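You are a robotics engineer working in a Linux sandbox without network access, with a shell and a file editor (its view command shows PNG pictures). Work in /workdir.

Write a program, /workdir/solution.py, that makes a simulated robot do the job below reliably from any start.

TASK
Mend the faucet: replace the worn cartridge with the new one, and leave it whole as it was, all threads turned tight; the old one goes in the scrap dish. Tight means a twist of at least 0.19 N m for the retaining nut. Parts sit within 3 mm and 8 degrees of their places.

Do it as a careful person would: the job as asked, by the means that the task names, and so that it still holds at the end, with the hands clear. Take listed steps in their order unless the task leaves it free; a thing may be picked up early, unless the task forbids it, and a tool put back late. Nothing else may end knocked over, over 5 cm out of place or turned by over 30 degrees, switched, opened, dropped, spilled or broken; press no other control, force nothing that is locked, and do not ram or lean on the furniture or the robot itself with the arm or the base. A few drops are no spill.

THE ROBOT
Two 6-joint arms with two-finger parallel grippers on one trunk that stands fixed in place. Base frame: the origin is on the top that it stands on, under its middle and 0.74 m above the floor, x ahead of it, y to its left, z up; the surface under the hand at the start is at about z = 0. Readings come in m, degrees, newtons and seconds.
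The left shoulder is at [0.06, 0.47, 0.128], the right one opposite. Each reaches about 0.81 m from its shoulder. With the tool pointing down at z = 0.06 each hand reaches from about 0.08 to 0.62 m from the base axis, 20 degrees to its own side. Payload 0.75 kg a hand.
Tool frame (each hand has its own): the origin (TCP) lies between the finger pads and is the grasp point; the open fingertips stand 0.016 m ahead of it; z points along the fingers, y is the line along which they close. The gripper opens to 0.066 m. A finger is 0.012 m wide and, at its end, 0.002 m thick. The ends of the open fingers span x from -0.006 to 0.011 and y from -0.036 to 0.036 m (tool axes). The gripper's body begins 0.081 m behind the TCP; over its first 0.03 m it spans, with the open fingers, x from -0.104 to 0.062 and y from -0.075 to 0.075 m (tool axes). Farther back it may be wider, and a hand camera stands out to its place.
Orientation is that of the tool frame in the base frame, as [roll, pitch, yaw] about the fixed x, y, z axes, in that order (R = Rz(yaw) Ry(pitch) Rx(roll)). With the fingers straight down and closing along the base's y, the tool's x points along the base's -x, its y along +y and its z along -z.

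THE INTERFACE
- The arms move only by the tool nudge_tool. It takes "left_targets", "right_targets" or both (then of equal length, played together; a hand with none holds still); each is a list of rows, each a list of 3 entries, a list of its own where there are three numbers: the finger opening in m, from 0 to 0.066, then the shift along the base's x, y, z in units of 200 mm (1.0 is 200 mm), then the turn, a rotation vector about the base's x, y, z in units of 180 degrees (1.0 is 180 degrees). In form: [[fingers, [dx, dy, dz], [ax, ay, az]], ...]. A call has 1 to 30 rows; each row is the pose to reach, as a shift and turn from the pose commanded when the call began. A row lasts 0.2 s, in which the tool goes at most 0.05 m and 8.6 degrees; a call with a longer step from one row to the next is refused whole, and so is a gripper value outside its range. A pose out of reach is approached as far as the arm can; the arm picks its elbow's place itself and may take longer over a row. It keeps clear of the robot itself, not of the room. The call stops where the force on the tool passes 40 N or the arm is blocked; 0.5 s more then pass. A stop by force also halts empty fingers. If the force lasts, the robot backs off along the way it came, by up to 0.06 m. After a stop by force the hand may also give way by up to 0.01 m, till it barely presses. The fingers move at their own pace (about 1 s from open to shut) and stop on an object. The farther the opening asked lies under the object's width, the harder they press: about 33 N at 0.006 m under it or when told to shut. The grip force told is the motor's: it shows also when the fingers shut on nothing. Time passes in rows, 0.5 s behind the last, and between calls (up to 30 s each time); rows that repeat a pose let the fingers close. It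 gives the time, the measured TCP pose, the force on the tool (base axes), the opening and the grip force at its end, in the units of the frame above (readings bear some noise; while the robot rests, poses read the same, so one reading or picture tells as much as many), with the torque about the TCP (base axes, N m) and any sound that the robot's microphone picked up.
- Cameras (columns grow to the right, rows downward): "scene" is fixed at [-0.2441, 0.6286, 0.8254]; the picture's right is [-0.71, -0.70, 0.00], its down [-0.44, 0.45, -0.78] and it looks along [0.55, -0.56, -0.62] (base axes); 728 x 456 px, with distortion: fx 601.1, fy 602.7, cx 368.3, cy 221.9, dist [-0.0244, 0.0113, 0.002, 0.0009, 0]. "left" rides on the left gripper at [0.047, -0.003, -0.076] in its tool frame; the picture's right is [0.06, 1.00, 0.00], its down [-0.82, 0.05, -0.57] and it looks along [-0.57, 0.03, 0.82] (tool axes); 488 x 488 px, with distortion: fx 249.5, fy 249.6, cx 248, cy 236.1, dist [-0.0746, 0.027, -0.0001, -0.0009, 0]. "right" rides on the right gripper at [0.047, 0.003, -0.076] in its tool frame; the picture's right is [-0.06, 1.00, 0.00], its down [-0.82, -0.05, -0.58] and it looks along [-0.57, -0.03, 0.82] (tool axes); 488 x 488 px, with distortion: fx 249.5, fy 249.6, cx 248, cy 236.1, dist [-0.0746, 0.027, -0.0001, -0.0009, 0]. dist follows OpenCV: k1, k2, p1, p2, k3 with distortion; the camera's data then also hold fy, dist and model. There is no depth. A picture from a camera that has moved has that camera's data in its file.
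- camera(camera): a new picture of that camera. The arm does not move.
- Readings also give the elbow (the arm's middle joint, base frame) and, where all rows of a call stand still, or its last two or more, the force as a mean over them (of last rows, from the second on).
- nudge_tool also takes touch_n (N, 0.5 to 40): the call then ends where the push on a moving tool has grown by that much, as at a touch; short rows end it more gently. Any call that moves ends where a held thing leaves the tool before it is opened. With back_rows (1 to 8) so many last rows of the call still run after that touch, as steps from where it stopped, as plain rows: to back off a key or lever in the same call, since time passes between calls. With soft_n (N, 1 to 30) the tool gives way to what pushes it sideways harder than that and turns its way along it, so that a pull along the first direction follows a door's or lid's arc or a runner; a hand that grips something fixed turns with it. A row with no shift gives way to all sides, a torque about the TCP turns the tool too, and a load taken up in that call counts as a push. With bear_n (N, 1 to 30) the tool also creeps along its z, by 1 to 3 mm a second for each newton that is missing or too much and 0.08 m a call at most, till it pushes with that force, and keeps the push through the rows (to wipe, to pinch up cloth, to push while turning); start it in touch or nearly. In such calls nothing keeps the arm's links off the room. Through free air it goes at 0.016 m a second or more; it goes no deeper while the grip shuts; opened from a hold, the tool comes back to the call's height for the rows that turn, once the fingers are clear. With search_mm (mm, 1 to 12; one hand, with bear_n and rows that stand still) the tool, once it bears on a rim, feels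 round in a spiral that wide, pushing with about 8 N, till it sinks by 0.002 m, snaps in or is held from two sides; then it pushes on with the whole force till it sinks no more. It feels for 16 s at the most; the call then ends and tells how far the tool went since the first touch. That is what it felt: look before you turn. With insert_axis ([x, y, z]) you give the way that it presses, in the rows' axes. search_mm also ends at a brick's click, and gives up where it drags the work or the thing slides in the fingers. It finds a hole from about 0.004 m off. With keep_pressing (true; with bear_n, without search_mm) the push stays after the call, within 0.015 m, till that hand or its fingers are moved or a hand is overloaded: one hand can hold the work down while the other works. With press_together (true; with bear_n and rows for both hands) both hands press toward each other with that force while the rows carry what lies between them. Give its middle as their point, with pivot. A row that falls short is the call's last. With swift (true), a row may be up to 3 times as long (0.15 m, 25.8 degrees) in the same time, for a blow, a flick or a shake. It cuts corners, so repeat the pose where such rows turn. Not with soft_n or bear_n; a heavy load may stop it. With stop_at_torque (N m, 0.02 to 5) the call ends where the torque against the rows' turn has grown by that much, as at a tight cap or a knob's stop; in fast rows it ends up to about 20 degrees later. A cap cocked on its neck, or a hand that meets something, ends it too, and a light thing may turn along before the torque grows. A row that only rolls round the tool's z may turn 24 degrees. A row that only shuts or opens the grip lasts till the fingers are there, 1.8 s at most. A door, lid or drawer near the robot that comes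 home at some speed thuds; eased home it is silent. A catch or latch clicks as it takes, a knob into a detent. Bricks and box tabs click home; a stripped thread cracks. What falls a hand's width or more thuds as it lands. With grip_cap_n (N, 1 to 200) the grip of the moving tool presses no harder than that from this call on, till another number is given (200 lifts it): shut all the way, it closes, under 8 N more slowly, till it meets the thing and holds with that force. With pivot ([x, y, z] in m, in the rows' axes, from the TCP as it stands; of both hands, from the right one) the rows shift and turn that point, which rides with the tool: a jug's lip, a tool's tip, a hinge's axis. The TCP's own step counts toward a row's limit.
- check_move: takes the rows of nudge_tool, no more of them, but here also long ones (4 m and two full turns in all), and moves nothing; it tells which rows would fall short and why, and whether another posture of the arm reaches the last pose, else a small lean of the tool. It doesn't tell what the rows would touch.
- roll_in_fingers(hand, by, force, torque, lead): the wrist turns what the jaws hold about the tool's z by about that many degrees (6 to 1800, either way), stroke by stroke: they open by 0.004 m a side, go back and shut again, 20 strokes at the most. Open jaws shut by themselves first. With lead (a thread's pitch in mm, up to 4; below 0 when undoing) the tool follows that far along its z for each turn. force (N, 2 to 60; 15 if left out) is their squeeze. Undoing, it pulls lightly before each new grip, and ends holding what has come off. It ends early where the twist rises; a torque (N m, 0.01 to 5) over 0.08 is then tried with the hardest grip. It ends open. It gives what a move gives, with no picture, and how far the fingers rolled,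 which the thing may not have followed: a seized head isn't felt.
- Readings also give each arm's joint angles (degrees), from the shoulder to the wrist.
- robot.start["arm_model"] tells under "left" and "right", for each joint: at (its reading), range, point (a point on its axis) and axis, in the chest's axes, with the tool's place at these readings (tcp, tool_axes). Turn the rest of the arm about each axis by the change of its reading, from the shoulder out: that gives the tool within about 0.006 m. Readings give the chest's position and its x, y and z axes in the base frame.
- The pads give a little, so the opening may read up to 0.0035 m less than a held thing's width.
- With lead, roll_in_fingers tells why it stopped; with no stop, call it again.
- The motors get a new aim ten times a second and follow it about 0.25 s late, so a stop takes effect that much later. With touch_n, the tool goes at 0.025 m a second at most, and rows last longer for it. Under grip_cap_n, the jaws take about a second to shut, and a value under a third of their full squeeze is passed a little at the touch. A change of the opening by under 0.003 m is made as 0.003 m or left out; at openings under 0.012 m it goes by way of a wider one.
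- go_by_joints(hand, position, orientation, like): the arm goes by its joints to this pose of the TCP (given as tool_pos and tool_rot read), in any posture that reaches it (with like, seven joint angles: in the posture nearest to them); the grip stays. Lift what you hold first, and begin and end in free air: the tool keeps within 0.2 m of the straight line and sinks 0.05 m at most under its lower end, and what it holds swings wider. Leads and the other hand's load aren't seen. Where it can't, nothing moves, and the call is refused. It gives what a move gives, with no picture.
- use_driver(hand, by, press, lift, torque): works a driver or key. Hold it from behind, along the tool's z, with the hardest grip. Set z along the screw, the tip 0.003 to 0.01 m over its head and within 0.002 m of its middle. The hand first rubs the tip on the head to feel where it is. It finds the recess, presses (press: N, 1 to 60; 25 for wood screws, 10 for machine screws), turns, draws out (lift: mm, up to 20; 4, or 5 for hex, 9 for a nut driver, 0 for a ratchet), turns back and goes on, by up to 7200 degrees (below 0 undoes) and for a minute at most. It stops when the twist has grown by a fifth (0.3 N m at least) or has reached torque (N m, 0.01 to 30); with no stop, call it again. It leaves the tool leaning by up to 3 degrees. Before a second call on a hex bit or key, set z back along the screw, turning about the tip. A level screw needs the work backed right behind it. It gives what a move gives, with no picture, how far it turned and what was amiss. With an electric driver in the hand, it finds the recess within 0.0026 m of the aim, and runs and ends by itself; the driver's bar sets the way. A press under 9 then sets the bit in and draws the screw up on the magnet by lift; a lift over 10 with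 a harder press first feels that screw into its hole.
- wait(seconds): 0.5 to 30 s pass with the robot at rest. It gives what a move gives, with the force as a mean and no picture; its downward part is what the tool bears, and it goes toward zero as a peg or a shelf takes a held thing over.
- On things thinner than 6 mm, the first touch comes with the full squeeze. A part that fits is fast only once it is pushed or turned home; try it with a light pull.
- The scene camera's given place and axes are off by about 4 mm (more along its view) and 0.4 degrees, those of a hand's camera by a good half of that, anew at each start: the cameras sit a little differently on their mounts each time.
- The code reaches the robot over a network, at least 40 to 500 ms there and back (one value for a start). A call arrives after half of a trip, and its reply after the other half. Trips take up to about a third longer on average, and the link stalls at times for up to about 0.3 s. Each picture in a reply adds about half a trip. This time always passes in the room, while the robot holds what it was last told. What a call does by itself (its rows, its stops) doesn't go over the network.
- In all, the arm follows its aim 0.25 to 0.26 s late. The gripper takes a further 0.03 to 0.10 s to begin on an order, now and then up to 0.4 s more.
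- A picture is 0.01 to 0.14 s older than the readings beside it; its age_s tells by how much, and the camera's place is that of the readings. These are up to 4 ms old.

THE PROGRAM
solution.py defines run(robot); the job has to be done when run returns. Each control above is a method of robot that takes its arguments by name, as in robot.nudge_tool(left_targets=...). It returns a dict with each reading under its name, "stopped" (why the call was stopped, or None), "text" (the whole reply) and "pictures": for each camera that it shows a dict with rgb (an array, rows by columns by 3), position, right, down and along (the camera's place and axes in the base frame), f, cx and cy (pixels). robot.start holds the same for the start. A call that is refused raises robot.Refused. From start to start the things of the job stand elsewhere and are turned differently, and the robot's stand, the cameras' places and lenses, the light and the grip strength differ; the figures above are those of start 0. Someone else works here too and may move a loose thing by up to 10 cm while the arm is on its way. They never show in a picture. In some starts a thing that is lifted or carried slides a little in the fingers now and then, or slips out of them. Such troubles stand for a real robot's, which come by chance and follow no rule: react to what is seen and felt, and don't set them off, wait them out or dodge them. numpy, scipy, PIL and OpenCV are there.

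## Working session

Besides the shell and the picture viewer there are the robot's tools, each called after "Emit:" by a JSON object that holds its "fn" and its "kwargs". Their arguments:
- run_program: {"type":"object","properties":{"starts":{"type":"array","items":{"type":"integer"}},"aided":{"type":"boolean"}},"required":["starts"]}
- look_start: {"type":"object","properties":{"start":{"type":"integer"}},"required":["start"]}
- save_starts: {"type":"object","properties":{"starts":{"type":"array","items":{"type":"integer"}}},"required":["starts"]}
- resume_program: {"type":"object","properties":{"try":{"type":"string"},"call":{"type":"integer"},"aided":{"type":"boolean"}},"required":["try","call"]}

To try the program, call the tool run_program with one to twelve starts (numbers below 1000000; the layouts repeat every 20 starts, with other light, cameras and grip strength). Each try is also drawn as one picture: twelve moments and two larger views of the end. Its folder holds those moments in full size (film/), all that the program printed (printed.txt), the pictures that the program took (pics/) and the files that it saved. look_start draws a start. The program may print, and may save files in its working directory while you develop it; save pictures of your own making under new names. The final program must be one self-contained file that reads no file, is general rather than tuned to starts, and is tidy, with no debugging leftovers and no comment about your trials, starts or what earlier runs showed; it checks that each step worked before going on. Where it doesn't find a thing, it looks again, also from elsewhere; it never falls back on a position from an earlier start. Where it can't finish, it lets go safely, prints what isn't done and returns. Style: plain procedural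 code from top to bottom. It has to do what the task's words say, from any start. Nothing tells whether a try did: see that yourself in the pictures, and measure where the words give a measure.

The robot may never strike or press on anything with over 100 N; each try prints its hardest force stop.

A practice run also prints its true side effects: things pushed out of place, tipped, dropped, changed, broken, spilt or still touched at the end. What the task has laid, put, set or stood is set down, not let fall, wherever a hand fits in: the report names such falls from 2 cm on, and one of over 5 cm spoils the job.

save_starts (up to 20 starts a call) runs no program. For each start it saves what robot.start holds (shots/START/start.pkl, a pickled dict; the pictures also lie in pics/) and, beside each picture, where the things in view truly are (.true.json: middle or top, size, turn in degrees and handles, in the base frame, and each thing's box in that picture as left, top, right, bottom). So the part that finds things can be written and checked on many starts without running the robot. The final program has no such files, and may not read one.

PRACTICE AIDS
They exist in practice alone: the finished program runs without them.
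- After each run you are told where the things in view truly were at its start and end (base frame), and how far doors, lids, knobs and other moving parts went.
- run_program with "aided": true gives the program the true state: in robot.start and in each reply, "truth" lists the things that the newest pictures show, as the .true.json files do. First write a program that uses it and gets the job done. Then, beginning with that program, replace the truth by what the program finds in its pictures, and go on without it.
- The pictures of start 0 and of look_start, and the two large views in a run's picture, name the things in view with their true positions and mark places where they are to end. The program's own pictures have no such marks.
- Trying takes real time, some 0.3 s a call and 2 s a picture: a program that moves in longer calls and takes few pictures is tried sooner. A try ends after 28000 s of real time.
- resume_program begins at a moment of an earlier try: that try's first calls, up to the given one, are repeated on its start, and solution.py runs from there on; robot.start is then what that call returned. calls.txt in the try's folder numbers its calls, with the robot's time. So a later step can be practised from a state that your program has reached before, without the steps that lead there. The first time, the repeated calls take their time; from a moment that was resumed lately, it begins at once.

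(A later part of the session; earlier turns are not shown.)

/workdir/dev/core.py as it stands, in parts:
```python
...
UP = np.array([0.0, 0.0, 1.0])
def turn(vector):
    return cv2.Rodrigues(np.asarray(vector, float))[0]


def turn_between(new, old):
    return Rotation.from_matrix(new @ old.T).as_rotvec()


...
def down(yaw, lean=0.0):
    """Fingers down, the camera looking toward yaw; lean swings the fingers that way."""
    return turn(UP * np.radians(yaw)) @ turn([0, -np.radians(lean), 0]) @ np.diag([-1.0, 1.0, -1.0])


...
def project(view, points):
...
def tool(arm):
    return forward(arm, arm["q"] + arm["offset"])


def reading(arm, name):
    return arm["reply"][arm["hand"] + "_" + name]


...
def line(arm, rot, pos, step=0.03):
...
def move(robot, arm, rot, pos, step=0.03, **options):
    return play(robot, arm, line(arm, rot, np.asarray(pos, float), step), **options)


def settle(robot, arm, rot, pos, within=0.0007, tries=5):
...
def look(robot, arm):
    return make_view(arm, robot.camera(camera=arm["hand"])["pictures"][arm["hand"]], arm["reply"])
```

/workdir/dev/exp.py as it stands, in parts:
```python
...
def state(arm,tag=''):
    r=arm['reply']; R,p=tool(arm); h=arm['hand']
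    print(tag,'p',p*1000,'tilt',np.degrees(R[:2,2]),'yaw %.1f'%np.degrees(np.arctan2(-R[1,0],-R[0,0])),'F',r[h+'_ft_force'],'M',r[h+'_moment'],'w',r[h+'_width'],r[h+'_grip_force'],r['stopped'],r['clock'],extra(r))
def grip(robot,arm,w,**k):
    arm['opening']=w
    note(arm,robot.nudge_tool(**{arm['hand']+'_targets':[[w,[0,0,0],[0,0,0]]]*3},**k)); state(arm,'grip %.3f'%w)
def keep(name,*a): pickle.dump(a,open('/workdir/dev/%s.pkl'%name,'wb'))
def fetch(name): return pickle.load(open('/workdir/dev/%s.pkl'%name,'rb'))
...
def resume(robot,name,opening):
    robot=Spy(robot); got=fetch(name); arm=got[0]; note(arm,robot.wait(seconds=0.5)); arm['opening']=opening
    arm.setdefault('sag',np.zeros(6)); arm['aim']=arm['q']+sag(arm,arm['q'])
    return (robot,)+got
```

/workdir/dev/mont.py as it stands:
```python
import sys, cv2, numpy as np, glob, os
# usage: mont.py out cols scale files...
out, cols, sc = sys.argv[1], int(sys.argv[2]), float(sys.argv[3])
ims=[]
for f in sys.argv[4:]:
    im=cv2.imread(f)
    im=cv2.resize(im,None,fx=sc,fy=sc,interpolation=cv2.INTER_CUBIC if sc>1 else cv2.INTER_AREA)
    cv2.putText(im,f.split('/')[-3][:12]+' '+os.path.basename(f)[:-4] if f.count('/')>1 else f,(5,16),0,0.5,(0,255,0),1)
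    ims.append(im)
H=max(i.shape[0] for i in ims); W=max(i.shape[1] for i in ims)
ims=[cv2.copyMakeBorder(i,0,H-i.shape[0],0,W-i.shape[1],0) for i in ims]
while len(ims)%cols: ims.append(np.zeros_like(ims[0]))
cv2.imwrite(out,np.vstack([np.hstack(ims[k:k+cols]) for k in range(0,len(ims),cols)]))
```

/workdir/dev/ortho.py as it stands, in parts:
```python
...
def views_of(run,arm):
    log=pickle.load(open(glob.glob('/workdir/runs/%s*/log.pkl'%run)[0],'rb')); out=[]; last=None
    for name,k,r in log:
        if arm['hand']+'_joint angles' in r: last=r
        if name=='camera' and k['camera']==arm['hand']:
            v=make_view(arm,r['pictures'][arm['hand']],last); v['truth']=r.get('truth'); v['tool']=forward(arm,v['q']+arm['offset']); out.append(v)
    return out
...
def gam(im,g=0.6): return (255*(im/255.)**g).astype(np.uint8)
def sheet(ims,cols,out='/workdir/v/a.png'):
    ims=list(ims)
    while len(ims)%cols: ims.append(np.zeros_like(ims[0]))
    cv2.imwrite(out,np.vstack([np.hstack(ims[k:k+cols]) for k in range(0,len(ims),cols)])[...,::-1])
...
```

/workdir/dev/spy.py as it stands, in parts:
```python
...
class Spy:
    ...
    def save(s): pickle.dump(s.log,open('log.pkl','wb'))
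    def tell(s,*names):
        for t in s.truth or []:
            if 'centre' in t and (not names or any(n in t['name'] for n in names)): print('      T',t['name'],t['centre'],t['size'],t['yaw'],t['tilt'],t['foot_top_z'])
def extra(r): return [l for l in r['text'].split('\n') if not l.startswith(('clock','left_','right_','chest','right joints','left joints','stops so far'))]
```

Emit:
{"fn": "resume_program", "kwargs": {"try": "013_start0", "call": 286, "aided": true}}

```text
start 0: the program ran to its end; ended at 561 s after 34 calls; force stops 3, the hardest at 40 N; side effects: none; picture: runs/014_start0/film.png
truly, at the start (base frame, m): faucet body middle [0.183, -0.034, 0.065], turned -61.0 degrees; new cartridge middle [0.241, 0.24, 0.042], turned -70.0 degrees; chrome shroud middle [0.207, -0.078, 0.143], turned -61.0 degrees; faucet handle middle [0.193, -0.053, 0.189], turned -61.0 degrees; scrap dish top [0.297, -0.31, 0.004], turned -111.0 degrees; scrap dish middle [0.297, -0.31, 0.014], turned -111.0 degrees
truly, at the end (base frame, m): faucet body middle [0.182, -0.035, 0.065], turned -61.0 degrees; new cartridge middle [0.331, -0.015, 0.042], turned -70.0 degrees; pressure ring middle [0.146, -0.173, 0.004], turned -130.0 degrees; chrome shroud middle [0.302, -0.183, 0.017], turned -129.0 degrees; retaining nut middle [0.35, -0.093, 0.017], turned -18.0 degrees; faucet handle middle [0.207, -0.202, 0.019], turned -120.0 degrees; worn cartridge middle [0.3, -0.308, 0.046], turned -123.0 degrees; scrap dish top [0.297, -0.31, 0.004], turned -111.0 degrees; scrap dish middle [0.297, -0.31, 0.014], turned -111.0 degrees; faucet leaflet middle [0.505, -0.005, 0.133], turned -93.0 degrees
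(942, 260, 1535) [ 0.    0.23 -0.43 -1.17  0.27 -2.25] [-0.  0.  0.  0.  0. -0.] -0.0001215506716728812
[238.97 244.69   7.75] [3.23 0.91 0.68 1.77 4.65 3.75 3.85 0.77]
neck [242.62 242.34  12.2   58.71] 0.5368836522102356
body (array([242.36, 242.69,  17.39,  39.77]), np.float64(0.37279897928237915))
True
at p [241.02 245.93  58.73] tilt [ 18.91 -26.79] yaw -55.2 F [-3.6, 2.8, 2.1] M [0.11, 0.13, 0.02] w 0.066 0.0 None 533.3 []
grip 0.000 p [241.1  243.69  59.52] tilt [ 19.02 -27.12] yaw -55.4 F [-2.6, 2.9, 1.7] M [0.09, 0.04, -0.01] w 0.0226 33.4 None 536.3 []
      T new cartridge [0.241, 0.238, 0.042] [0.035, 0.042, 0.084] -70.0 0 [0.0, 0.084]
up p [239.84 246.   218.28] tilt [ 18.65 -27.18] yaw -54.5 F [-0.9, -0.8, -6.5] M [-0.08, -0.08, 0.02] w 0.0226 32.6 None 540.2 []
      T new cartridge [0.24, 0.241, 0.201] [0.035, 0.042, 0.084] -70.0 1 [0.159, 0.243]
over p [329.2   -6.06 220.76] tilt [ 18.66 -27.33] yaw -54.8 F [-3.9, 9.9, -4.4] M [-0.12, -0.01, -0.03] w 0.0226 33.3 None 543.7 []
      T new cartridge [0.328, -0.012, 0.204] [0.035, 0.042, 0.084] -70.0 1 [0.162, 0.246]
low p [333.57  -7.55  73.98] tilt [ 18.89 -27.12] yaw -55.4 F [1.0, -0.4, 3.8] M [0.15, 0.05, -0.01] w 0.0226 32.9 None 547.4 []
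      T new cartridge [0.332, -0.013, 0.057] [0.035, 0.042, 0.084] -70.0 0 [0.015, 0.099]
set p [333.75  -7.86  58.43] tilt [ 19.02 -27.23] yaw -55.2 F [2.9, -1.4, 4.7] M [0.27, 0.07, -0.04] w 0.0226 32.7 None 550.2 []
      T new cartridge [0.332, -0.014, 0.042] [0.035, 0.042, 0.084] -70.0 0 [0.0, 0.084]
grip 0.060 p [332.68  -6.96  57.05] tilt [ 18.98 -26.86] yaw -55.1 F [0.1, 3.6, 2.0] M [-0.11, -0.05, -0.09] w 0.0596 0.2 None 553.3 []
back p [307.06  29.2  123.7 ] tilt [ 19.04 -26.74] yaw -55.0 F [5.3, -9.1, -0.8] M [-0.11, -0.11, 0.04] w 0.0596 0.0 None 556.1 []
      T new cartridge [0.331, -0.015, 0.042] [0.035, 0.042, 0.084] -70.0 0 [0.0, 0.084]
```

```bash
cd /workdir; python3 dev/mont.py v/a.png 5 0.65 $(ls runs/014_start0/pics/*left.png | tail -15)
```

```text
(no output)
```

View /workdir/v/a.png

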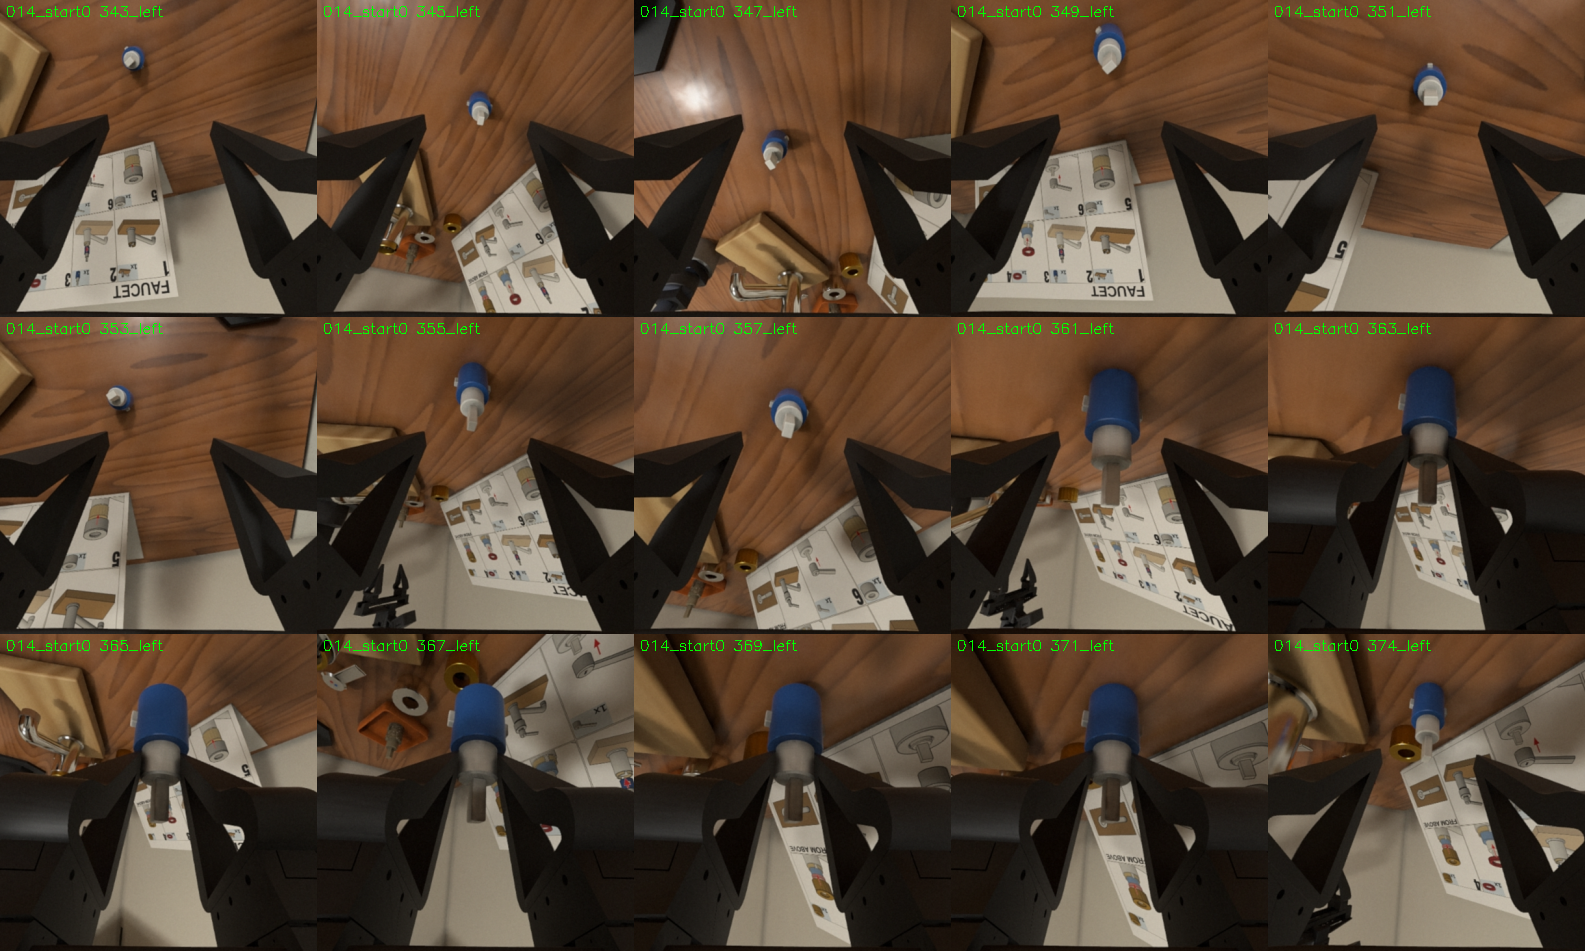

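```bash
cd /workdir; cat > dev/vis.py <<'E'
from core import *


def circle(radius, z, count=48):
    """Edge samples: a point and the edge's direction in each row."""
    a = np.arange(count) * 2 * np.pi / count
    return np.c_[radius * np.cos(a), radius * np.sin(a), np.full(count, z), -np.sin(a), np.cos(a), 0 * a]


def stroke(start, end, count=6):
    way = np.subtract(end, start)
    return np.c_[start + np.outer((np.arange(count) + 0.5) / count, way), np.tile(way / np.linalg.norm(way), (count, 1))]


def rectangle(x, y, z, count=6):
    corners = np.array([[x, y, z], [-x, y, z], [-x, -y, z], [x, -y, z]])
    return np.vstack([stroke(corners[i - 1], corners[i], count) for i in range(4)])


def edges(view, blur):
    """Edge strength against its surroundings, as a vector of twice the edge's angle."""
    if blur not in view:
        image = cv2.GaussianBlur(np.sqrt(view["rgb"].astype(np.float32) + 6), (0, 0), blur)
        gx, gy = cv2.Sobel(image, -1, 1, 0), cv2.Sobel(image, -1, 0, 1)
        twice = np.dstack([(gy * gy - gx * gx).sum(2), -2 * (gx * gy).sum(2)])
        strength = np.sqrt(np.linalg.norm(twice, axis=2)) + 1e-6
        view[blur] = twice / (strength * (cv2.GaussianBlur(strength, (0, 0), 2 * blur + 1) + 1.0 / blur))[..., None]
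    return view[blur]


def sample(image, pixels):
    pixels = pixels.astype(np.float32)
    return cv2.remap(image, pixels[..., 0], pixels[..., 1], cv2.INTER_LINEAR)


def agreement(views, model, rots, places, blur):
    """How well the model's edges lie on the pictures' edges, for many poses at once."""
    points = model[:, :3] @ np.swapaxes(rots, -1, -2) + places[:, None]
    ahead = points + 0.0005 * model[:, 3:] @ np.swapaxes(rots, -1, -2)
    total = 0
    for view in views:
        pixels = project(view, points)
        dx, dy = np.moveaxis(project(view, ahead) - pixels, -1, 0)
        seen = sample(edges(view, blur), pixels)
        total = total + ((seen[..., 0] * (dx * dx - dy * dy) + seen[..., 1] * 2 * dx * dy) / (dx * dx + dy * dy + 1e-9)).mean(1)
    return total / len(views)


def fit(views, model, rot, pos, spread, axes=np.eye(3), blurs=(2.0, 2.0, 1.2, 1.2, 0.7, 0.7, 0.7, 0.7)):
    """The best pose near the given one. spread: the likely shift along and turn about the axes."""
    rng = np.random.default_rng(0)
    mean, shape = np.zeros(6), np.eye(6)
    for blur in blurs:
        draws = mean + rng.normal(size=(300, 6)) @ shape
        steps = draws * spread
        rots = Rotation.from_rotvec(steps[:, 3:] @ axes.T).as_matrix() @ rot
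        places = pos + steps[:, :3] @ axes.T
        scores = agreement(views, model, rots, places, blur)
        best = np.argsort(0.004 * (draws ** 2 * (np.array(spread) > 0)).sum(1) - scores)[:20]
        mean, shape = draws[best].mean(0), 1.2 * np.linalg.cholesky(np.cov(draws[best].T) + 1e-4 * np.eye(6)).T
    return rots[best[0]], places[best[0]], scores[best[0]]


MODELS = dict(
    ring=np.vstack([circle(0.0194, 0.008), circle(0.0125, 0.0075, 32)]),
    nut=np.vstack([circle(0.0255, 0.0325), circle(0.0127, 0.032, 32)]),
    shroud=np.vstack([circle(0.0295, 0.033), circle(0.0135, 0.032, 32)]),
    cartridge=np.vstack([circle(0.0175, 0.040), circle(0.012, 0.0585, 32), rectangle(0.006, 0.004, 0.084)]),
    socket=np.vstack([circle(0.0215, 0.128), circle(0.018, 0.128)]))


def yawed(yaw):
    return turn(UP * np.radians(yaw))


def yaw_of(rot):
    return np.degrees(np.arctan2(rot[1, 0], rot[0, 0]))
E
cat >> dev/ortho.py <<'E'
from vis import *
def draw(view,model,rot,pos,half=70,size=400):
    uv=project(view,model[:,:3]@rot.T+pos); c=(uv.min(0)+uv.max(0))/2; half=max(25,0.7*np.ptp(uv,axis=0).max()); s=size/(2*half)
    im=gam(cv2.warpAffine(view['rgb'],np.array([[s,0,size/2-s*c[0]],[0,s,size/2-s*c[1]]]),(size,size),flags=cv2.INTER_CUBIC),0.7)
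    for u in (uv-c)*s+size/2: cv2.circle(im,(int(round(u[0])),int(round(u[1]))),1,(0,255,0),-1)
    return im
E
cat > /tmp/a.py <<'E'
import sys,time; sys.path.insert(0,'/workdir/dev')
from ortho import *
arm,c,yaw,V=fetch('s0'); A=views_of('012',arm); B=views_of('013',arm); L,cl,VL=fetch('l0'); ims=[]
T=np.array([0,0,0.0008]); sp=[0.003,0.003,0,0,0,0]
for name,vs,g in [('socket',B[-6:],c+T),('nut',[A[6],A[7],A[8],A[9],B[3],B[-5]],[.36,-.1,.0008]),('shroud',[A[2],A[1],A[8],A[9],B[3],B[-3]],[.31,-.19,.0008]),('ring',A[8:13],c+[0,0,0.1458])]:
    for v in vs:
        t=time.time(); R,p,s=fit([v],MODELS[name],np.eye(3),np.array(g),sp); print(name,p*1000,'%.2f'%s,'%.2f'%(time.time()-t))
    ims.append(draw(vs[0],MODELS[name],*fit([vs[0]],MODELS[name],np.eye(3),np.array(g),sp)[:2]))
for v in VL:
    R,p,s=fit([v],MODELS['cartridge'],yawed(-80),cl,[0.003,0.003,0,0,0,0.4]); print('cart',p*1000,'%.1f %.2f'%(yaw_of(R),s)); ims.append(draw(v,MODELS['cartridge'],R,p))
sheet(ims,4)
E
python3 /tmp/a.py
```

```text
socket [216.03 -83.85   0.8 ] 1.10 0.12
socket [215.93 -84.08   0.8 ] 1.05 0.09
socket [216.22 -83.98   0.8 ] 1.04 0.08
socket [215.67 -84.35   0.8 ] 1.19 0.09
socket [216.38 -83.77   0.8 ] 0.92 0.08
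socket [216.03 -84.48   0.8 ] 1.13 0.08
nut [ 359.87 -100.6     0.8 ] 1.49 0.08
nut [ 359.45 -100.92    0.8 ] 1.47 0.08
nut [ 359.52 -100.57    0.8 ] 1.40 0.08
nut [ 359.47 -100.17    0.8 ] 1.33 0.08
nut [359.43 -99.76   0.8 ] 1.07 0.08
nut [ 359.77 -100.28    0.8 ] 1.64 0.02
shroud [ 310.22 -188.91    0.8 ] 0.56 0.09
shroud [ 310.2  -188.69    0.8 ] 1.33 0.10
shroud [ 310.53 -189.28    0.8 ] 1.38 0.02
shroud [ 309.94 -189.38    0.8 ] 1.59 0.02
shroud [ 309.99 -189.28    0.8 ] 1.64 0.02
shroud [ 310.09 -189.39    0.8 ] 1.34 0.02
ring [216.28 -84.33 145.8 ] 1.01 0.02
ring [216.32 -84.03 145.8 ] 0.93 0.02
ring [216.67 -84.47 145.8 ] 0.79 0.08
ring [217.05 -85.34 145.8 ] 0.76 0.09
ring [216.74 -84.3  145.8 ] 0.76 0.08
cart [242.47 242.56   0.  ] -71.2 1.07
cart [242.15 242.58   0.  ] -70.5 0.91
cart [242.48 242.87   0.  ] -69.3 0.93
cart [242.41 242.27   0.  ] -71.2 1.03
cart [242.43 242.36   0.  ] -71.1 1.08
cart [242.34 242.38   0.  ] -65.9 1.13
cart [241.91 242.89   0.  ] -66.4 0.76
cart [242.4  242.39   0.  ] -69.7 1.01
```

View /workdir/v/a.png

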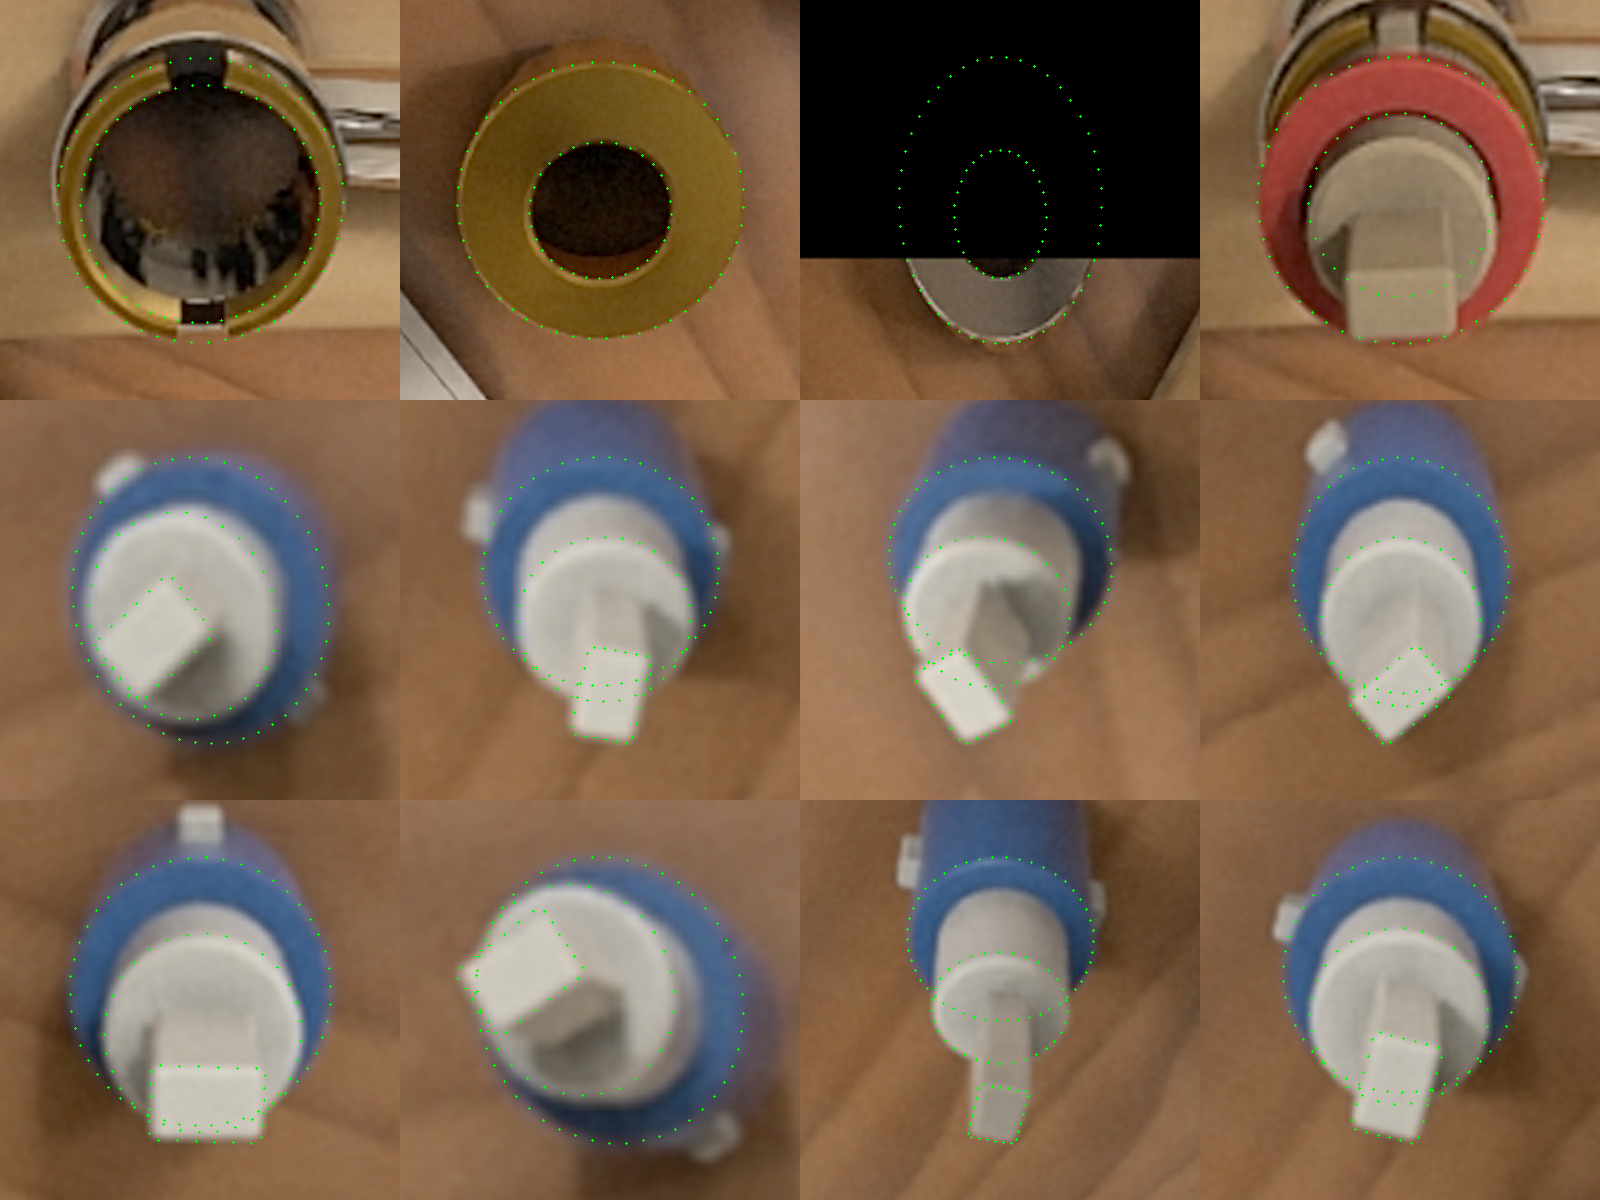

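```bash
cd /workdir; tail -1 runs/014_start0/calls.txt; cat >> dev/ortho.py <<'E'
def pick(robot,arm,name,g,z,yaw,pyaw=0,yawed_part=False,op=0.066,**k):
    g=np.array(g,float); g[2]=arm['table']; arm['opening']=op; sp=[0.004,0.004,0,0,0,0.3*yawed_part]
    move(robot,arm,down(yaw),g+[0,0,0.22]); move(robot,arm,down(yaw),g+[0,0,z+0.05])
    pr,g,s=fit([look(robot,arm)],MODELS[name],yawed(pyaw),g,sp); print(name,g*1000,yaw_of(pr),s)
    if yawed_part: yaw=yaw_of(pr)+180
    move(robot,arm,down(yaw),g+[0,0,z],step=0.01); settle(robot,arm,down(yaw),g+[0,0,z],0.001); state(arm,'at')
    grip(robot,arm,0,**k); pr,g,s=fit([look(robot,arm)],MODELS[name],pr,g,np.array(sp)/2); print('held',g*1000,yaw_of(pr),s)
    R,p=tool(arm); held=R.T@pr,R.T@(g-p); print('in hand',held[1]*1000)
    move(robot,arm,R,p+[0,0,0.21],step=0.02)
    R,p=tool(arm); pr,g,s=fit([look(robot,arm)],MODELS[name],R@held[0],p+R@held[1],[0.001,0.001,0.001,0.02,0.02,0.02*yawed_part],R); print('after lift',R.T@(g-p)*1000,np.degrees(turn_between(R.T@pr,held[0])),s)
    return held
def placed(held,yaw,pos):
    R=yawed(yaw)@held[0].T; return R,pos-R@held[1]
def part(arm,held,tag=''):
    R,p=tool(arm); print('   part',tag,(p+R@held[1])*1000,'tilt',np.degrees((R@held[0])[:2,2]),'yaw %.1f'%yaw_of(R@held[0]),'F',reading(arm,'ft_force'),'M',reading(arm,'moment'),'w',reading(arm,'width'),arm['reply']['stopped'],extra(arm['reply']))
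E
cat > solution.py <<'E'
import sys; sys.path.insert(0,'/workdir/dev')
from ortho import *
def run(robot):
    robot,arm,c,yaw,V=resume(robot,'s0',0.066); T=arm['table']
    move(robot,arm,down(119),c+[0,0,0.22]); move(robot,arm,down(119),c+[0,0,0.18])
    _,c,s=fit([look(robot,arm)],MODELS['socket'],np.eye(3),c+[0,0,T],[0.003,0.003,0,0,0,0]); print('socket',c*1000,s)
    move(robot,arm,down(119),c+[0,0,0.22])
    held=pick(robot,arm,'cartridge',[0.34,-0.023,0],0.080,110,-70,True,0.04)
    fy=-62
    move(robot,arm,*placed(held,fy,c+[0,0,0.2])); move(robot,arm,*placed(held,fy,c+[0,0,0.134]),step=0.015); print(settle(robot,arm,*placed(held,fy,c+[0,0,0.134]))); part(arm,held); look(robot,arm); robot.tell('new','body')
    for z in (0.124,0.116,0.108,0.102,0.099):
        move(robot,arm,*placed(held,fy,c+[0,0,z]),step=0.002,free=False); part(arm,held,z)
    look(robot,arm); robot.tell('new','body')
    move(robot,arm,*placed(held,fy,c+[0,0,0.104]),step=0.002,free=False)
    grip(robot,arm,0.04); move(robot,arm,down(119),c+[0,0,0.22]); look(robot,arm); robot.tell('new','body')
    held=pick(robot,arm,'ring',[0.154,-0.177,0],0.018,-20,-200)
    move(robot,arm,*placed(held,fy,c+[0,0,0.21])); move(robot,arm,*placed(held,fy,c+[0,0,0.17]),step=0.01); print(settle(robot,arm,*placed(held,fy,c+[0,0,0.17]))); part(arm,held); look(robot,arm); robot.tell('ring')
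    for z in (0.16,0.15,0.145,0.142):
        move(robot,arm,*placed(held,fy,c+[0,0,z]),step=0.002,free=False); part(arm,held,z)
    grip(robot,arm,0.06); move(robot,arm,down(119),c+[0,0,0.22]); look(robot,arm); robot.tell('new','body','ring')
    held=pick(robot,arm,'nut',[0.36,-0.1,0],0.024,60,-120)
    move(robot,arm,*placed(held,0,c+[0,0,0.21])); move(robot,arm,*placed(held,0,c+[0,0,0.16]),step=0.01); print(settle(robot,arm,*placed(held,0,c+[0,0,0.16]))); part(arm,held); look(robot,arm); robot.tell('nut')
    for z in (0.15,0.14,0.133,0.128,0.125):
        move(robot,arm,*placed(held,0,c+[0,0,z]),step=0.002,free=False); part(arm,held,z)
    look(robot,arm); robot.tell('nut')
    keep('s1',arm,c,held)
    robot.save()
E
```

```text
320 560.6 s nudge_tool
```

Emit:
{"fn": "resume_program", "kwargs": {"try": "014_start0", "call": 320, "aided": true}}

```text
start 0: the program crashed; ended at 584 s after 15 calls; force stops 0; side effects: mixer cartridge is still touched; picture: runs/015_start0/film.png
truly, at the start (base frame, m): faucet body middle [0.183, -0.034, 0.065], turned -61.0 degrees; new cartridge middle [0.241, 0.24, 0.042], turned -70.0 degrees; chrome shroud middle [0.207, -0.078, 0.143], turned -61.0 degrees; faucet handle middle [0.193, -0.053, 0.189], turned -61.0 degrees; scrap dish top [0.297, -0.31, 0.004], turned -111.0 degrees; scrap dish middle [0.297, -0.31, 0.014], turned -111.0 degrees
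truly, at the end (base frame, m): faucet body middle [0.182, -0.035, 0.065], turned -61.0 degrees; new cartridge middle [0.331, -0.015, 0.042], turned -75.0 degrees; pressure ring middle [0.146, -0.173, 0.004], turned -130.0 degrees; chrome shroud middle [0.302, -0.183, 0.017], turned -129.0 degrees; retaining nut middle [0.35, -0.093, 0.017], turned -18.0 degrees; faucet handle middle [0.207, -0.202, 0.019], turned -120.0 degrees; worn cartridge middle [0.3, -0.308, 0.046], turned -123.0 degrees; scrap dish top [0.297, -0.31, 0.004], turned -111.0 degrees; faucet leaflet middle [0.505, -0.005, 0.133], turned -93.0 degrees; scrap dish middle [0.297, -0.31, 0.014], turned -111.0 degrees
socket [216.55 -84.35   1.34] 0.8791854147036954
cartridge [342.31 -21.81   1.34] -74.76717081434046 1.0720881327588443
at p [341.49 -21.89  81.78] tilt [-0.16 -0.16] yaw 105.1 F [-6.2, -8.5, -1.8] M [-0.16, 0.02, -0.06] w 0.0396 0.0 None 581.0 []
grip 0.000 p [341.88 -21.4   81.97] tilt [-0.11  0.05] yaw 105.2 F [-1.3, -1.3, 0.2] M [-0.09, 0.06, -0.01] w 0.007 33.0 None 583.0 []
held [342.41 -22.22   1.34] -68.75934954217001 0.5529411470928841
in hand [ 1.04 -0.41 80.63]
Traceback (most recent call last):
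  File "solution.py", line 8, in run
    held=pick(robot,arm,'cartridge',[0.34,-0.023,0],0.080,110,-70,True,0.04)
  File "/workdir/dev/ortho.py", line 52, in pick
    move(robot,arm,R,p+[0,0,0.21],step=0.02)
    ~~~~^^^^^^^^^^^^^^^^^^^^^^^^^^^^^^^^^^^^
  File "/workdir/dev/core.py", line 232, in move
    return play(robot, arm, line(arm, rot, np.asarray(pos, float), step), **options)
                            ~~~~^^^^^^^^^^^^^^^^^^^^^^^^^^^^^^^^^^^^^^^^
  File "/workdir/dev/core.py", line 226, in line
    raise RuntimeError("out of reach")
RuntimeError: out of reach
```

```bash
cd /workdir; sed -i 's/move(robot,arm,R,p+\[0,0,0.21\],step=0.02)/move(robot,arm,R,np.r_[p[:2],0.22],step=0.02)/' dev/ortho.py; sed -i '0,/move(robot,arm,\*placed(held,fy,c+\[0,0,0.2\])); move(robot,arm,\*placed(held,fy,c+\[0,0,0.134\])/s//move(robot,arm,*placed(held,fy,c+[0,0,0.15])); move(robot,arm,*placed(held,fy,c+[0,0,0.134])/' solution.py; grep -n "0.15\]" solution.py | cut -c1-100
```

```text
10:    move(robot,arm,*placed(held,fy,c+[0,0,0.15])); move(robot,arm,*placed(held,fy,c+[0,0,0.134]),
```

Emit:
{"fn": "resume_program", "kwargs": {"try": "014_start0", "call": 320, "aided": true}}

```text
start 0: the program ran to its end; ended at 695 s after 73 calls; force stops 6, the hardest at 61 N; side effects: mixer nut is still touched; picture: runs/016_start0/film.png
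truly, at the start (base frame, m): faucet body middle [0.183, -0.034, 0.065], turned -61.0 degrees; new cartridge middle [0.241, 0.24, 0.042], turned -70.0 degrees; chrome shroud middle [0.207, -0.078, 0.143], turned -61.0 degrees; faucet handle middle [0.193, -0.053, 0.189], turned -61.0 degrees; scrap dish top [0.297, -0.31, 0.004], turned -111.0 degrees; scrap dish middle [0.297, -0.31, 0.014], turned -111.0 degrees
truly, at the end (base frame, m): faucet body middle [0.182, -0.035, 0.065], turned -61.0 degrees; new cartridge middle [0.206, -0.079, 0.147], turned -62.0 degrees; pressure ring middle [0.146, -0.173, 0.004], turned -130.0 degrees; chrome shroud middle [0.302, -0.183, 0.017], turned -129.0 degrees; retaining nut middle [0.206, -0.079, 0.144], turned 102.0 degrees; faucet handle middle [0.207, -0.202, 0.019], turned -120.0 degrees; worn cartridge middle [0.3, -0.308, 0.046], turned -123.0 degrees; scrap dish top [0.297, -0.31, 0.004], turned -111.0 degrees; scrap dish middle [0.297, -0.31, 0.014], turned -111.0 degrees; faucet leaflet middle [0.505, -0.005, 0.133], turned -93.0 degrees

True
   part  [216.32 -84.92 170.25] tilt [0.09 0.43] yaw -61.7 F [0.6, 2.4, -1.6] M [-0.05, 0.0, -0.02] w 0.0 None []
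      T pressure ring [0.146, -0.173, 0.004] [0.039, 0.039, 0.008] -130.0 0 [0.0, 0.008]
   part 0.16 [216.79 -82.95 169.95] tilt [-0.32 -1.08] yaw -61.8 F [2.6, 7.3, 11.7] M [-0.18, -0.02, 0.05] w 0.0 None []
   part 0.15 [217.97 -80.95 170.14] tilt [-1.05 -2.64] yaw -62.0 F [0.8, 2.3, 24.6] M [-0.21, -0.07, 0.03] w 0.0 None []
   part 0.145 [218.15 -81.21 170.02] tilt [-1.33 -2.99] yaw -62.0 F [-0.3, 0.3, 30.8] M [-0.42, -0.15, 0.01] w 0.0 None []
   part 0.142 [218.25 -80.94 170.04] tilt [-1.34 -3.43] yaw -62.0 F [-0.8, -0.7, 34.2] M [-0.34, -0.21, -0.12] w 0.0 None []
grip 0.060 p [230.09 -82.37 210.05] tilt [0.96 4.31] yaw 116.8 F [7.1, 6.5, 30.3] M [-0.6, 0.51, -0.04] w 0.0576 0.0 None 659.9 []
      T faucet body [0.182, -0.035, 0.065] [0.24, 0.13, 0.129] -61.0 0 [0.0, 0.129]
      T new cartridge [0.206, -0.079, 0.147] [0.035, 0.042, 0.084] -61.0 0 [0.105, 0.189]
      T pressure ring [0.146, -0.173, 0.004] [0.039, 0.039, 0.008] -130.0 0 [0.0, 0.008]
nut [ 359.59 -100.51    1.34] -119.99999999999999 1.498519877575475
at p [ 359.11 -100.27   24.81] tilt [-0.22  0.01] yaw 59.8 F [-0.4, 1.0, -0.8] M [-0.12, 0.02, -0.01] w 0.0656 0.0 None 671.3 []
grip 0.000 p [ 359.62 -100.57   24.83] tilt [-0.14 -0.06] yaw 59.9 F [-0.1, -1.9, 0.5] M [0.14, -0.01, 0.02] w 0.0496 32.3 None 673.1 []
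held [ 359.68 -100.92    1.34] -119.99999999999999 1.4095808534948593
in hand [ 0.22 -0.27 23.49]
after lift [-0.37 -0.27 23.42] [-0.07 -0.55 -0.  ] 1.3149226533386593
True
   part  [217.06 -83.78 162.72] tilt [-0.02 -0.04] yaw 0.1 F [0.8, 2.5, 1.7] M [-0.11, -0.03, 0.0] w 0.0496 None []
      T retaining nut [0.207, -0.079, 0.177] [0.051, 0.051, 0.033] 102.0 0 [0.161, 0.194]
   part 0.15 [216.52 -84.08 151.21] tilt [-0.02 -0.17] yaw -0.1 F [1.5, 3.2, 2.9] M [-0.11, 0.03, 0.13] w 0.0496 None []
   part 0.14 [217.43 -83.95 142.32] tilt [-0.1   0.04] yaw 0.0 F [0.4, 1.4, 2.2] M [-0.08, 0.14, -0.11] w 0.0496 None []
   part 0.133 [216.95 -83.47 134.98] tilt [ 0.01 -0.07] yaw 0.0 F [0.1, 0.4, 2.4] M [-0.12, -0.03, 0.02] w 0.0496 None []
   part 0.128 [216.28 -83.69 129.96] tilt [0.12 0.02] yaw 0.1 F [0.2, -0.4, 1.7] M [-0.13, 0.05, -0.01] w 0.0496 None []
   part 0.125 [216.47 -84.13 129.36] tilt [0.13 0.12] yaw 0.1 F [1.3, 3.8, 8.6] M [-0.21, 0.01, 0.17] w 0.0496 None []
      T retaining nut [0.206, -0.079, 0.144] [0.051, 0.051, 0.033] 102.0 0 [0.128, 0.161]
```

```bash
cd /workdir; head -26 runs/016_start0/printed.txt | cut -c1-260; python3 dev/mont.py v/a.png 5 0.65 $(ls runs/016_start0/pics/*right.png | tail -17 | head -15)
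```

```text
socket [216.69 -84.07   1.34] 0.8880817476342506
cartridge [342.27 -21.92   1.34] -73.83735657522351 1.0836393246729699
at p [342.69 -21.36  82.56] tilt [0.43 0.23] yaw 106.2 F [0.1, -0.6, 3.2] M [-0.06, 0.11, 0.03] w 0.0396 0.1 None 578.1 []
grip 0.000 p [341.69 -21.37  80.19] tilt [-0.01 -0.07] yaw 106.1 F [-5.9, -7.5, 0.8] M [0.03, -0.08, -0.07] w 0.007 33.0 None 580.1 []
held [342.26 -22.5    1.34] -82.50396503011905 0.5417324440205689
in hand [ 1.15 -0.28 78.85]
after lift [ 0.27  0.3  80.45] [ 0.18  0.55 -0.99] 0.6174801387434184
True
   part  [217.   -84.64 134.88] tilt [-0.2  -0.05] yaw -61.9 F [-1.2, -3.8, -4.5] M [0.05, -0.14, -0.01] w 0.007 None []
      T faucet body [0.182, -0.035, 0.065] [0.24, 0.13, 0.129] -61.0 0 [0.0, 0.129]
      T new cartridge [0.207, -0.079, 0.175] [0.035, 0.042, 0.084] -53.0 0 [0.133, 0.218]
   part 0.124 [216.36 -83.49 128.04] tilt [-0.1  -0.22] yaw -62.0 F [1.3, 4.2, 8.0] M [-0.28, 0.02, 0.08] w 0.007 None []
   part 0.116 [216.47 -83.36 119.52] tilt [-0.04 -0.31] yaw -62.0 F [-1.2, 1.4, 2.8] M [-0.16, 0.03, -0.03] w 0.007 None []
   part 0.108 [216.66 -83.49 115.84] tilt [-0.18 -0.64] yaw -62.0 F [2.1, 4.4, 13.2] M [-0.4, 0.05, 0.03] w 0.007 None []
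   part 0.102 [217.15 -82.78 115.81] tilt [-0.54 -1.36] yaw -62.0 F [0.0, 2.1, 16.6] M [-0.51, 0.06, 0.0] w 0.007 None []
   part 0.099 [217.26 -82.21 115.72] tilt [-0.63 -1.77] yaw -62.0 F [-0.3, -0.9, 18.9] M [-0.57, -0.01, -0.08] w 0.007 None []
      T faucet body [0.182, -0.035, 0.065] [0.24, 0.13, 0.129] -61.0 0 [0.0, 0.129]
      T new cartridge [0.206, -0.079, 0.156] [0.035, 0.042, 0.084] -53.0 0 [0.114, 0.198]
grip 0.040 p [218.17 -81.42 194.1 ] tilt [0.89 1.15] yaw 126.6 F [-0.6, -4.1, 4.3] M [-0.06, -0.02, 0.08] w 0.0398 0.0 None 608.8 []
      T faucet body [0.182, -0.035, 0.065] [0.24, 0.13, 0.129] -61.0 0 [0.0, 0.129]
      T new cartridge [0.206, -0.079, 0.147] [0.035, 0.042, 0.084] -63.0 0 [0.105, 0.189]
ring [ 154.24 -176.52    1.34] 160.00000000000003 1.3205095842392678
at p [ 152.92 -175.11   38.02] tilt [0.41 1.62] yaw -20.1 F [0.5, -0.3, 4.0] M [0.34, -0.1, -0.11] w 0.065 0.0 stopped in row 1 (right hand): the force on the tool passed its limit at 47 N (the readings are from after the stop); the commanded pose is now the m
grip 0.000 p [ 153.26 -173.78   38.04] tilt [0.6  2.08] yaw -20.1 F [-0.1, -0.8, 1.3] M [-0.1, 0.05, -0.01] w 0.0 25.1 None 631.3 []
held [ 154.15 -176.17    1.34] 160.00000000000003 0.5596478464030119
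in hand [-1.75 -3.32 36.6 ]
```

View /workdir/v/a.png

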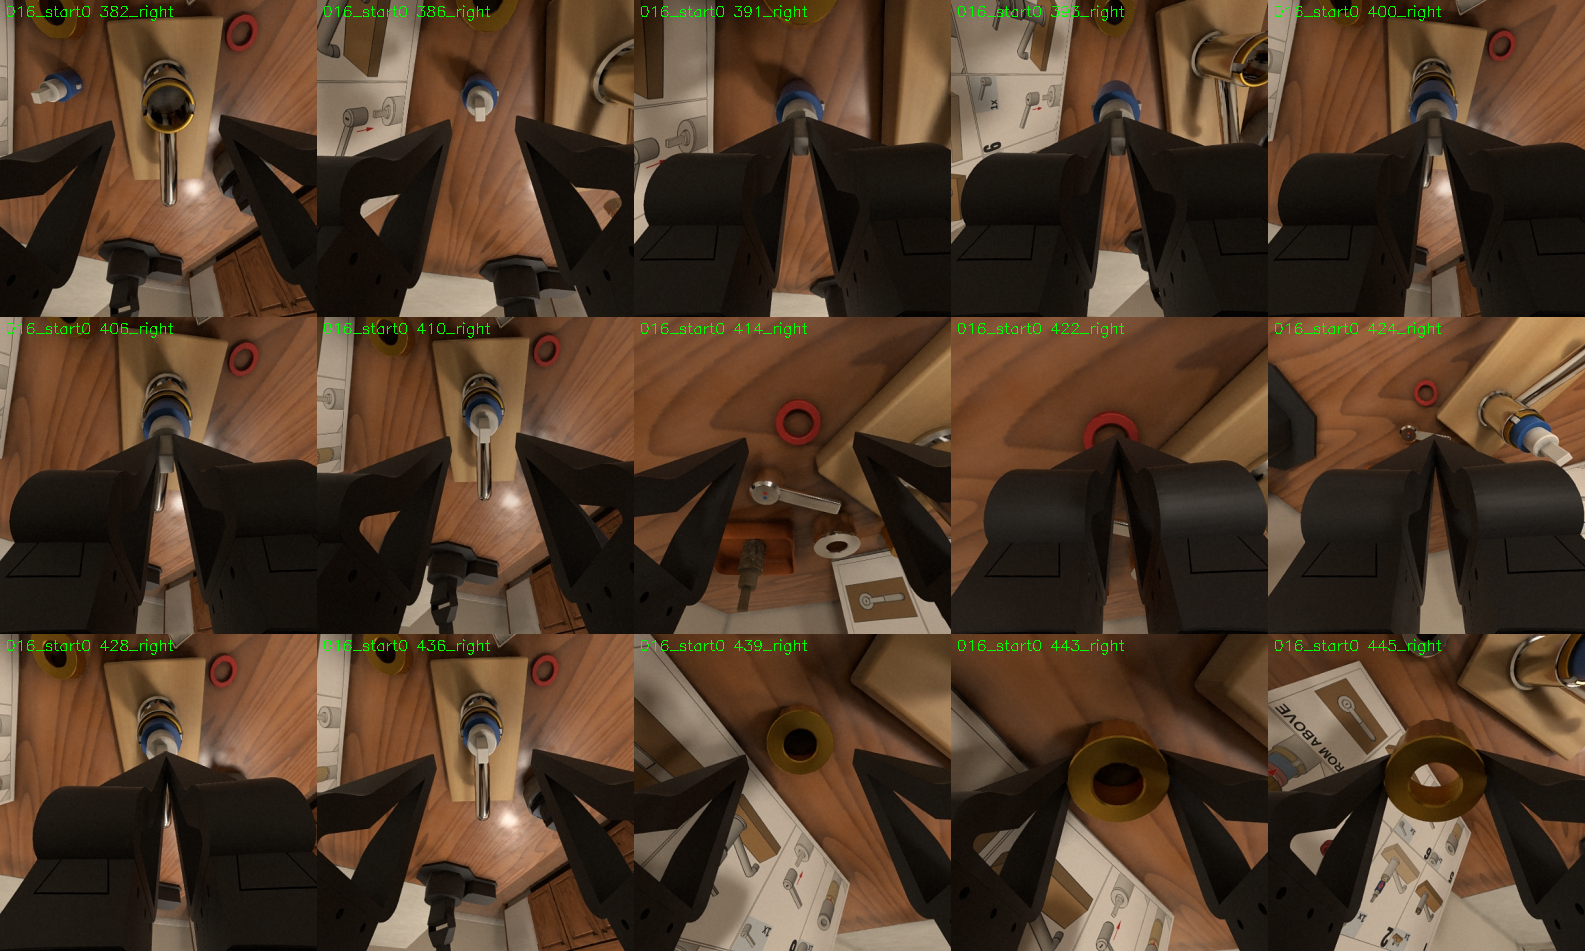

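```bash
cd /workdir; cat > solution.py <<'E'
import sys; sys.path.insert(0,'/workdir/dev')
from ortho import *
def run(robot):
    r0,arm,c,yaw,V=resume(robot,'s0',0.066)
    robot,L,_,_=resume(robot,'l0',0.066)
    move(robot,L,down(-90),[0.3,0.2,0.3]); move(robot,L,down(-90,45),[0.3,0.03,0.33]); move(robot,L,down(-90,62),[0.3,0.0,0.33])
    out=[]
    for op in (0.066,0.0):
        arm['opening']=op
        for y in (0,90,180,135):
            move(robot,arm,down(y),[0.3,-0.3,0.2]); v=look(robot,L); out.append((v,tool(arm),op,y))
    keep('hand',out)
E
```

```text
(no output)
```

Emit:
{"fn": "run_program", "kwargs": {"starts": [0]}}

```text
start 0: the program ran to its end; ended at 44 s after 21 calls; force stops 0; side effects: none; picture: runs/017_start0/film.png
truly, at the start (base frame, m): faucet body middle [0.183, -0.034, 0.065], turned -61.0 degrees; new cartridge middle [0.241, 0.24, 0.042], turned -70.0 degrees; chrome shroud middle [0.207, -0.078, 0.143], turned -61.0 degrees; faucet handle middle [0.193, -0.053, 0.189], turned -61.0 degrees; scrap dish top [0.297, -0.31, 0.004], turned -111.0 degrees; scrap dish middle [0.297, -0.31, 0.014], turned -111.0 degrees
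truly, at the end (base frame, m): faucet body middle [0.183, -0.034, 0.065], turned -61.0 degrees; new cartridge middle [0.241, 0.24, 0.042], turned -70.0 degrees; chrome shroud middle [0.207, -0.078, 0.143], turned -61.0 degrees; faucet handle middle [0.193, -0.053, 0.189], turned -61.0 degrees; scrap dish top [0.297, -0.31, 0.004], turned -111.0 degrees; scrap dish middle [0.297, -0.31, 0.014], turned -111.0 degrees; faucet leaflet middle [0.505, -0.005, 0.133], turned -93.0 degrees
```

```bash
cd /workdir; cat > /tmp/a.py <<'E'
import sys,time; sys.path.insert(0,'/workdir/dev')
from ortho import *
out,=fetch('hand'); ims=[]
for v,(R,p),op,y in out:
    if y==180: continue
    p=p+[-0.007,0.008,0]
    px=0.0008; X,Z=np.meshgrid(np.arange(-0.2,0.2,px),np.arange(0.34,-0.04,-px))
    P=np.stack([X,0*X,Z],-1)+p; uv=project(v,P).astype(np.float32); im=gam(cv2.remap(v['rgb'],uv[...,0],uv[...,1],cv2.INTER_CUBIC),0.5)
    for k in range(-4,5): cv2.line(im,(int((k*.05+.2)/px),0),(int((k*.05+.2)/px),600),(0,255,0) if k==0 else (0,120,255),1)
    for k in range(0,7): cv2.line(im,(0,int((.34-k*.05)/px)),(600,int((.34-k*.05)/px)),(0,255,0) if k==0 else (0,120,255),1)
    cv2.putText(im,'yaw %d op %.3f'%(y,op),(5,16),0,0.6,(255,0,0),2); ims.append(im)
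sheet(ims,3)
E
python3 /tmp/a.py
```

```text
(no output)
```

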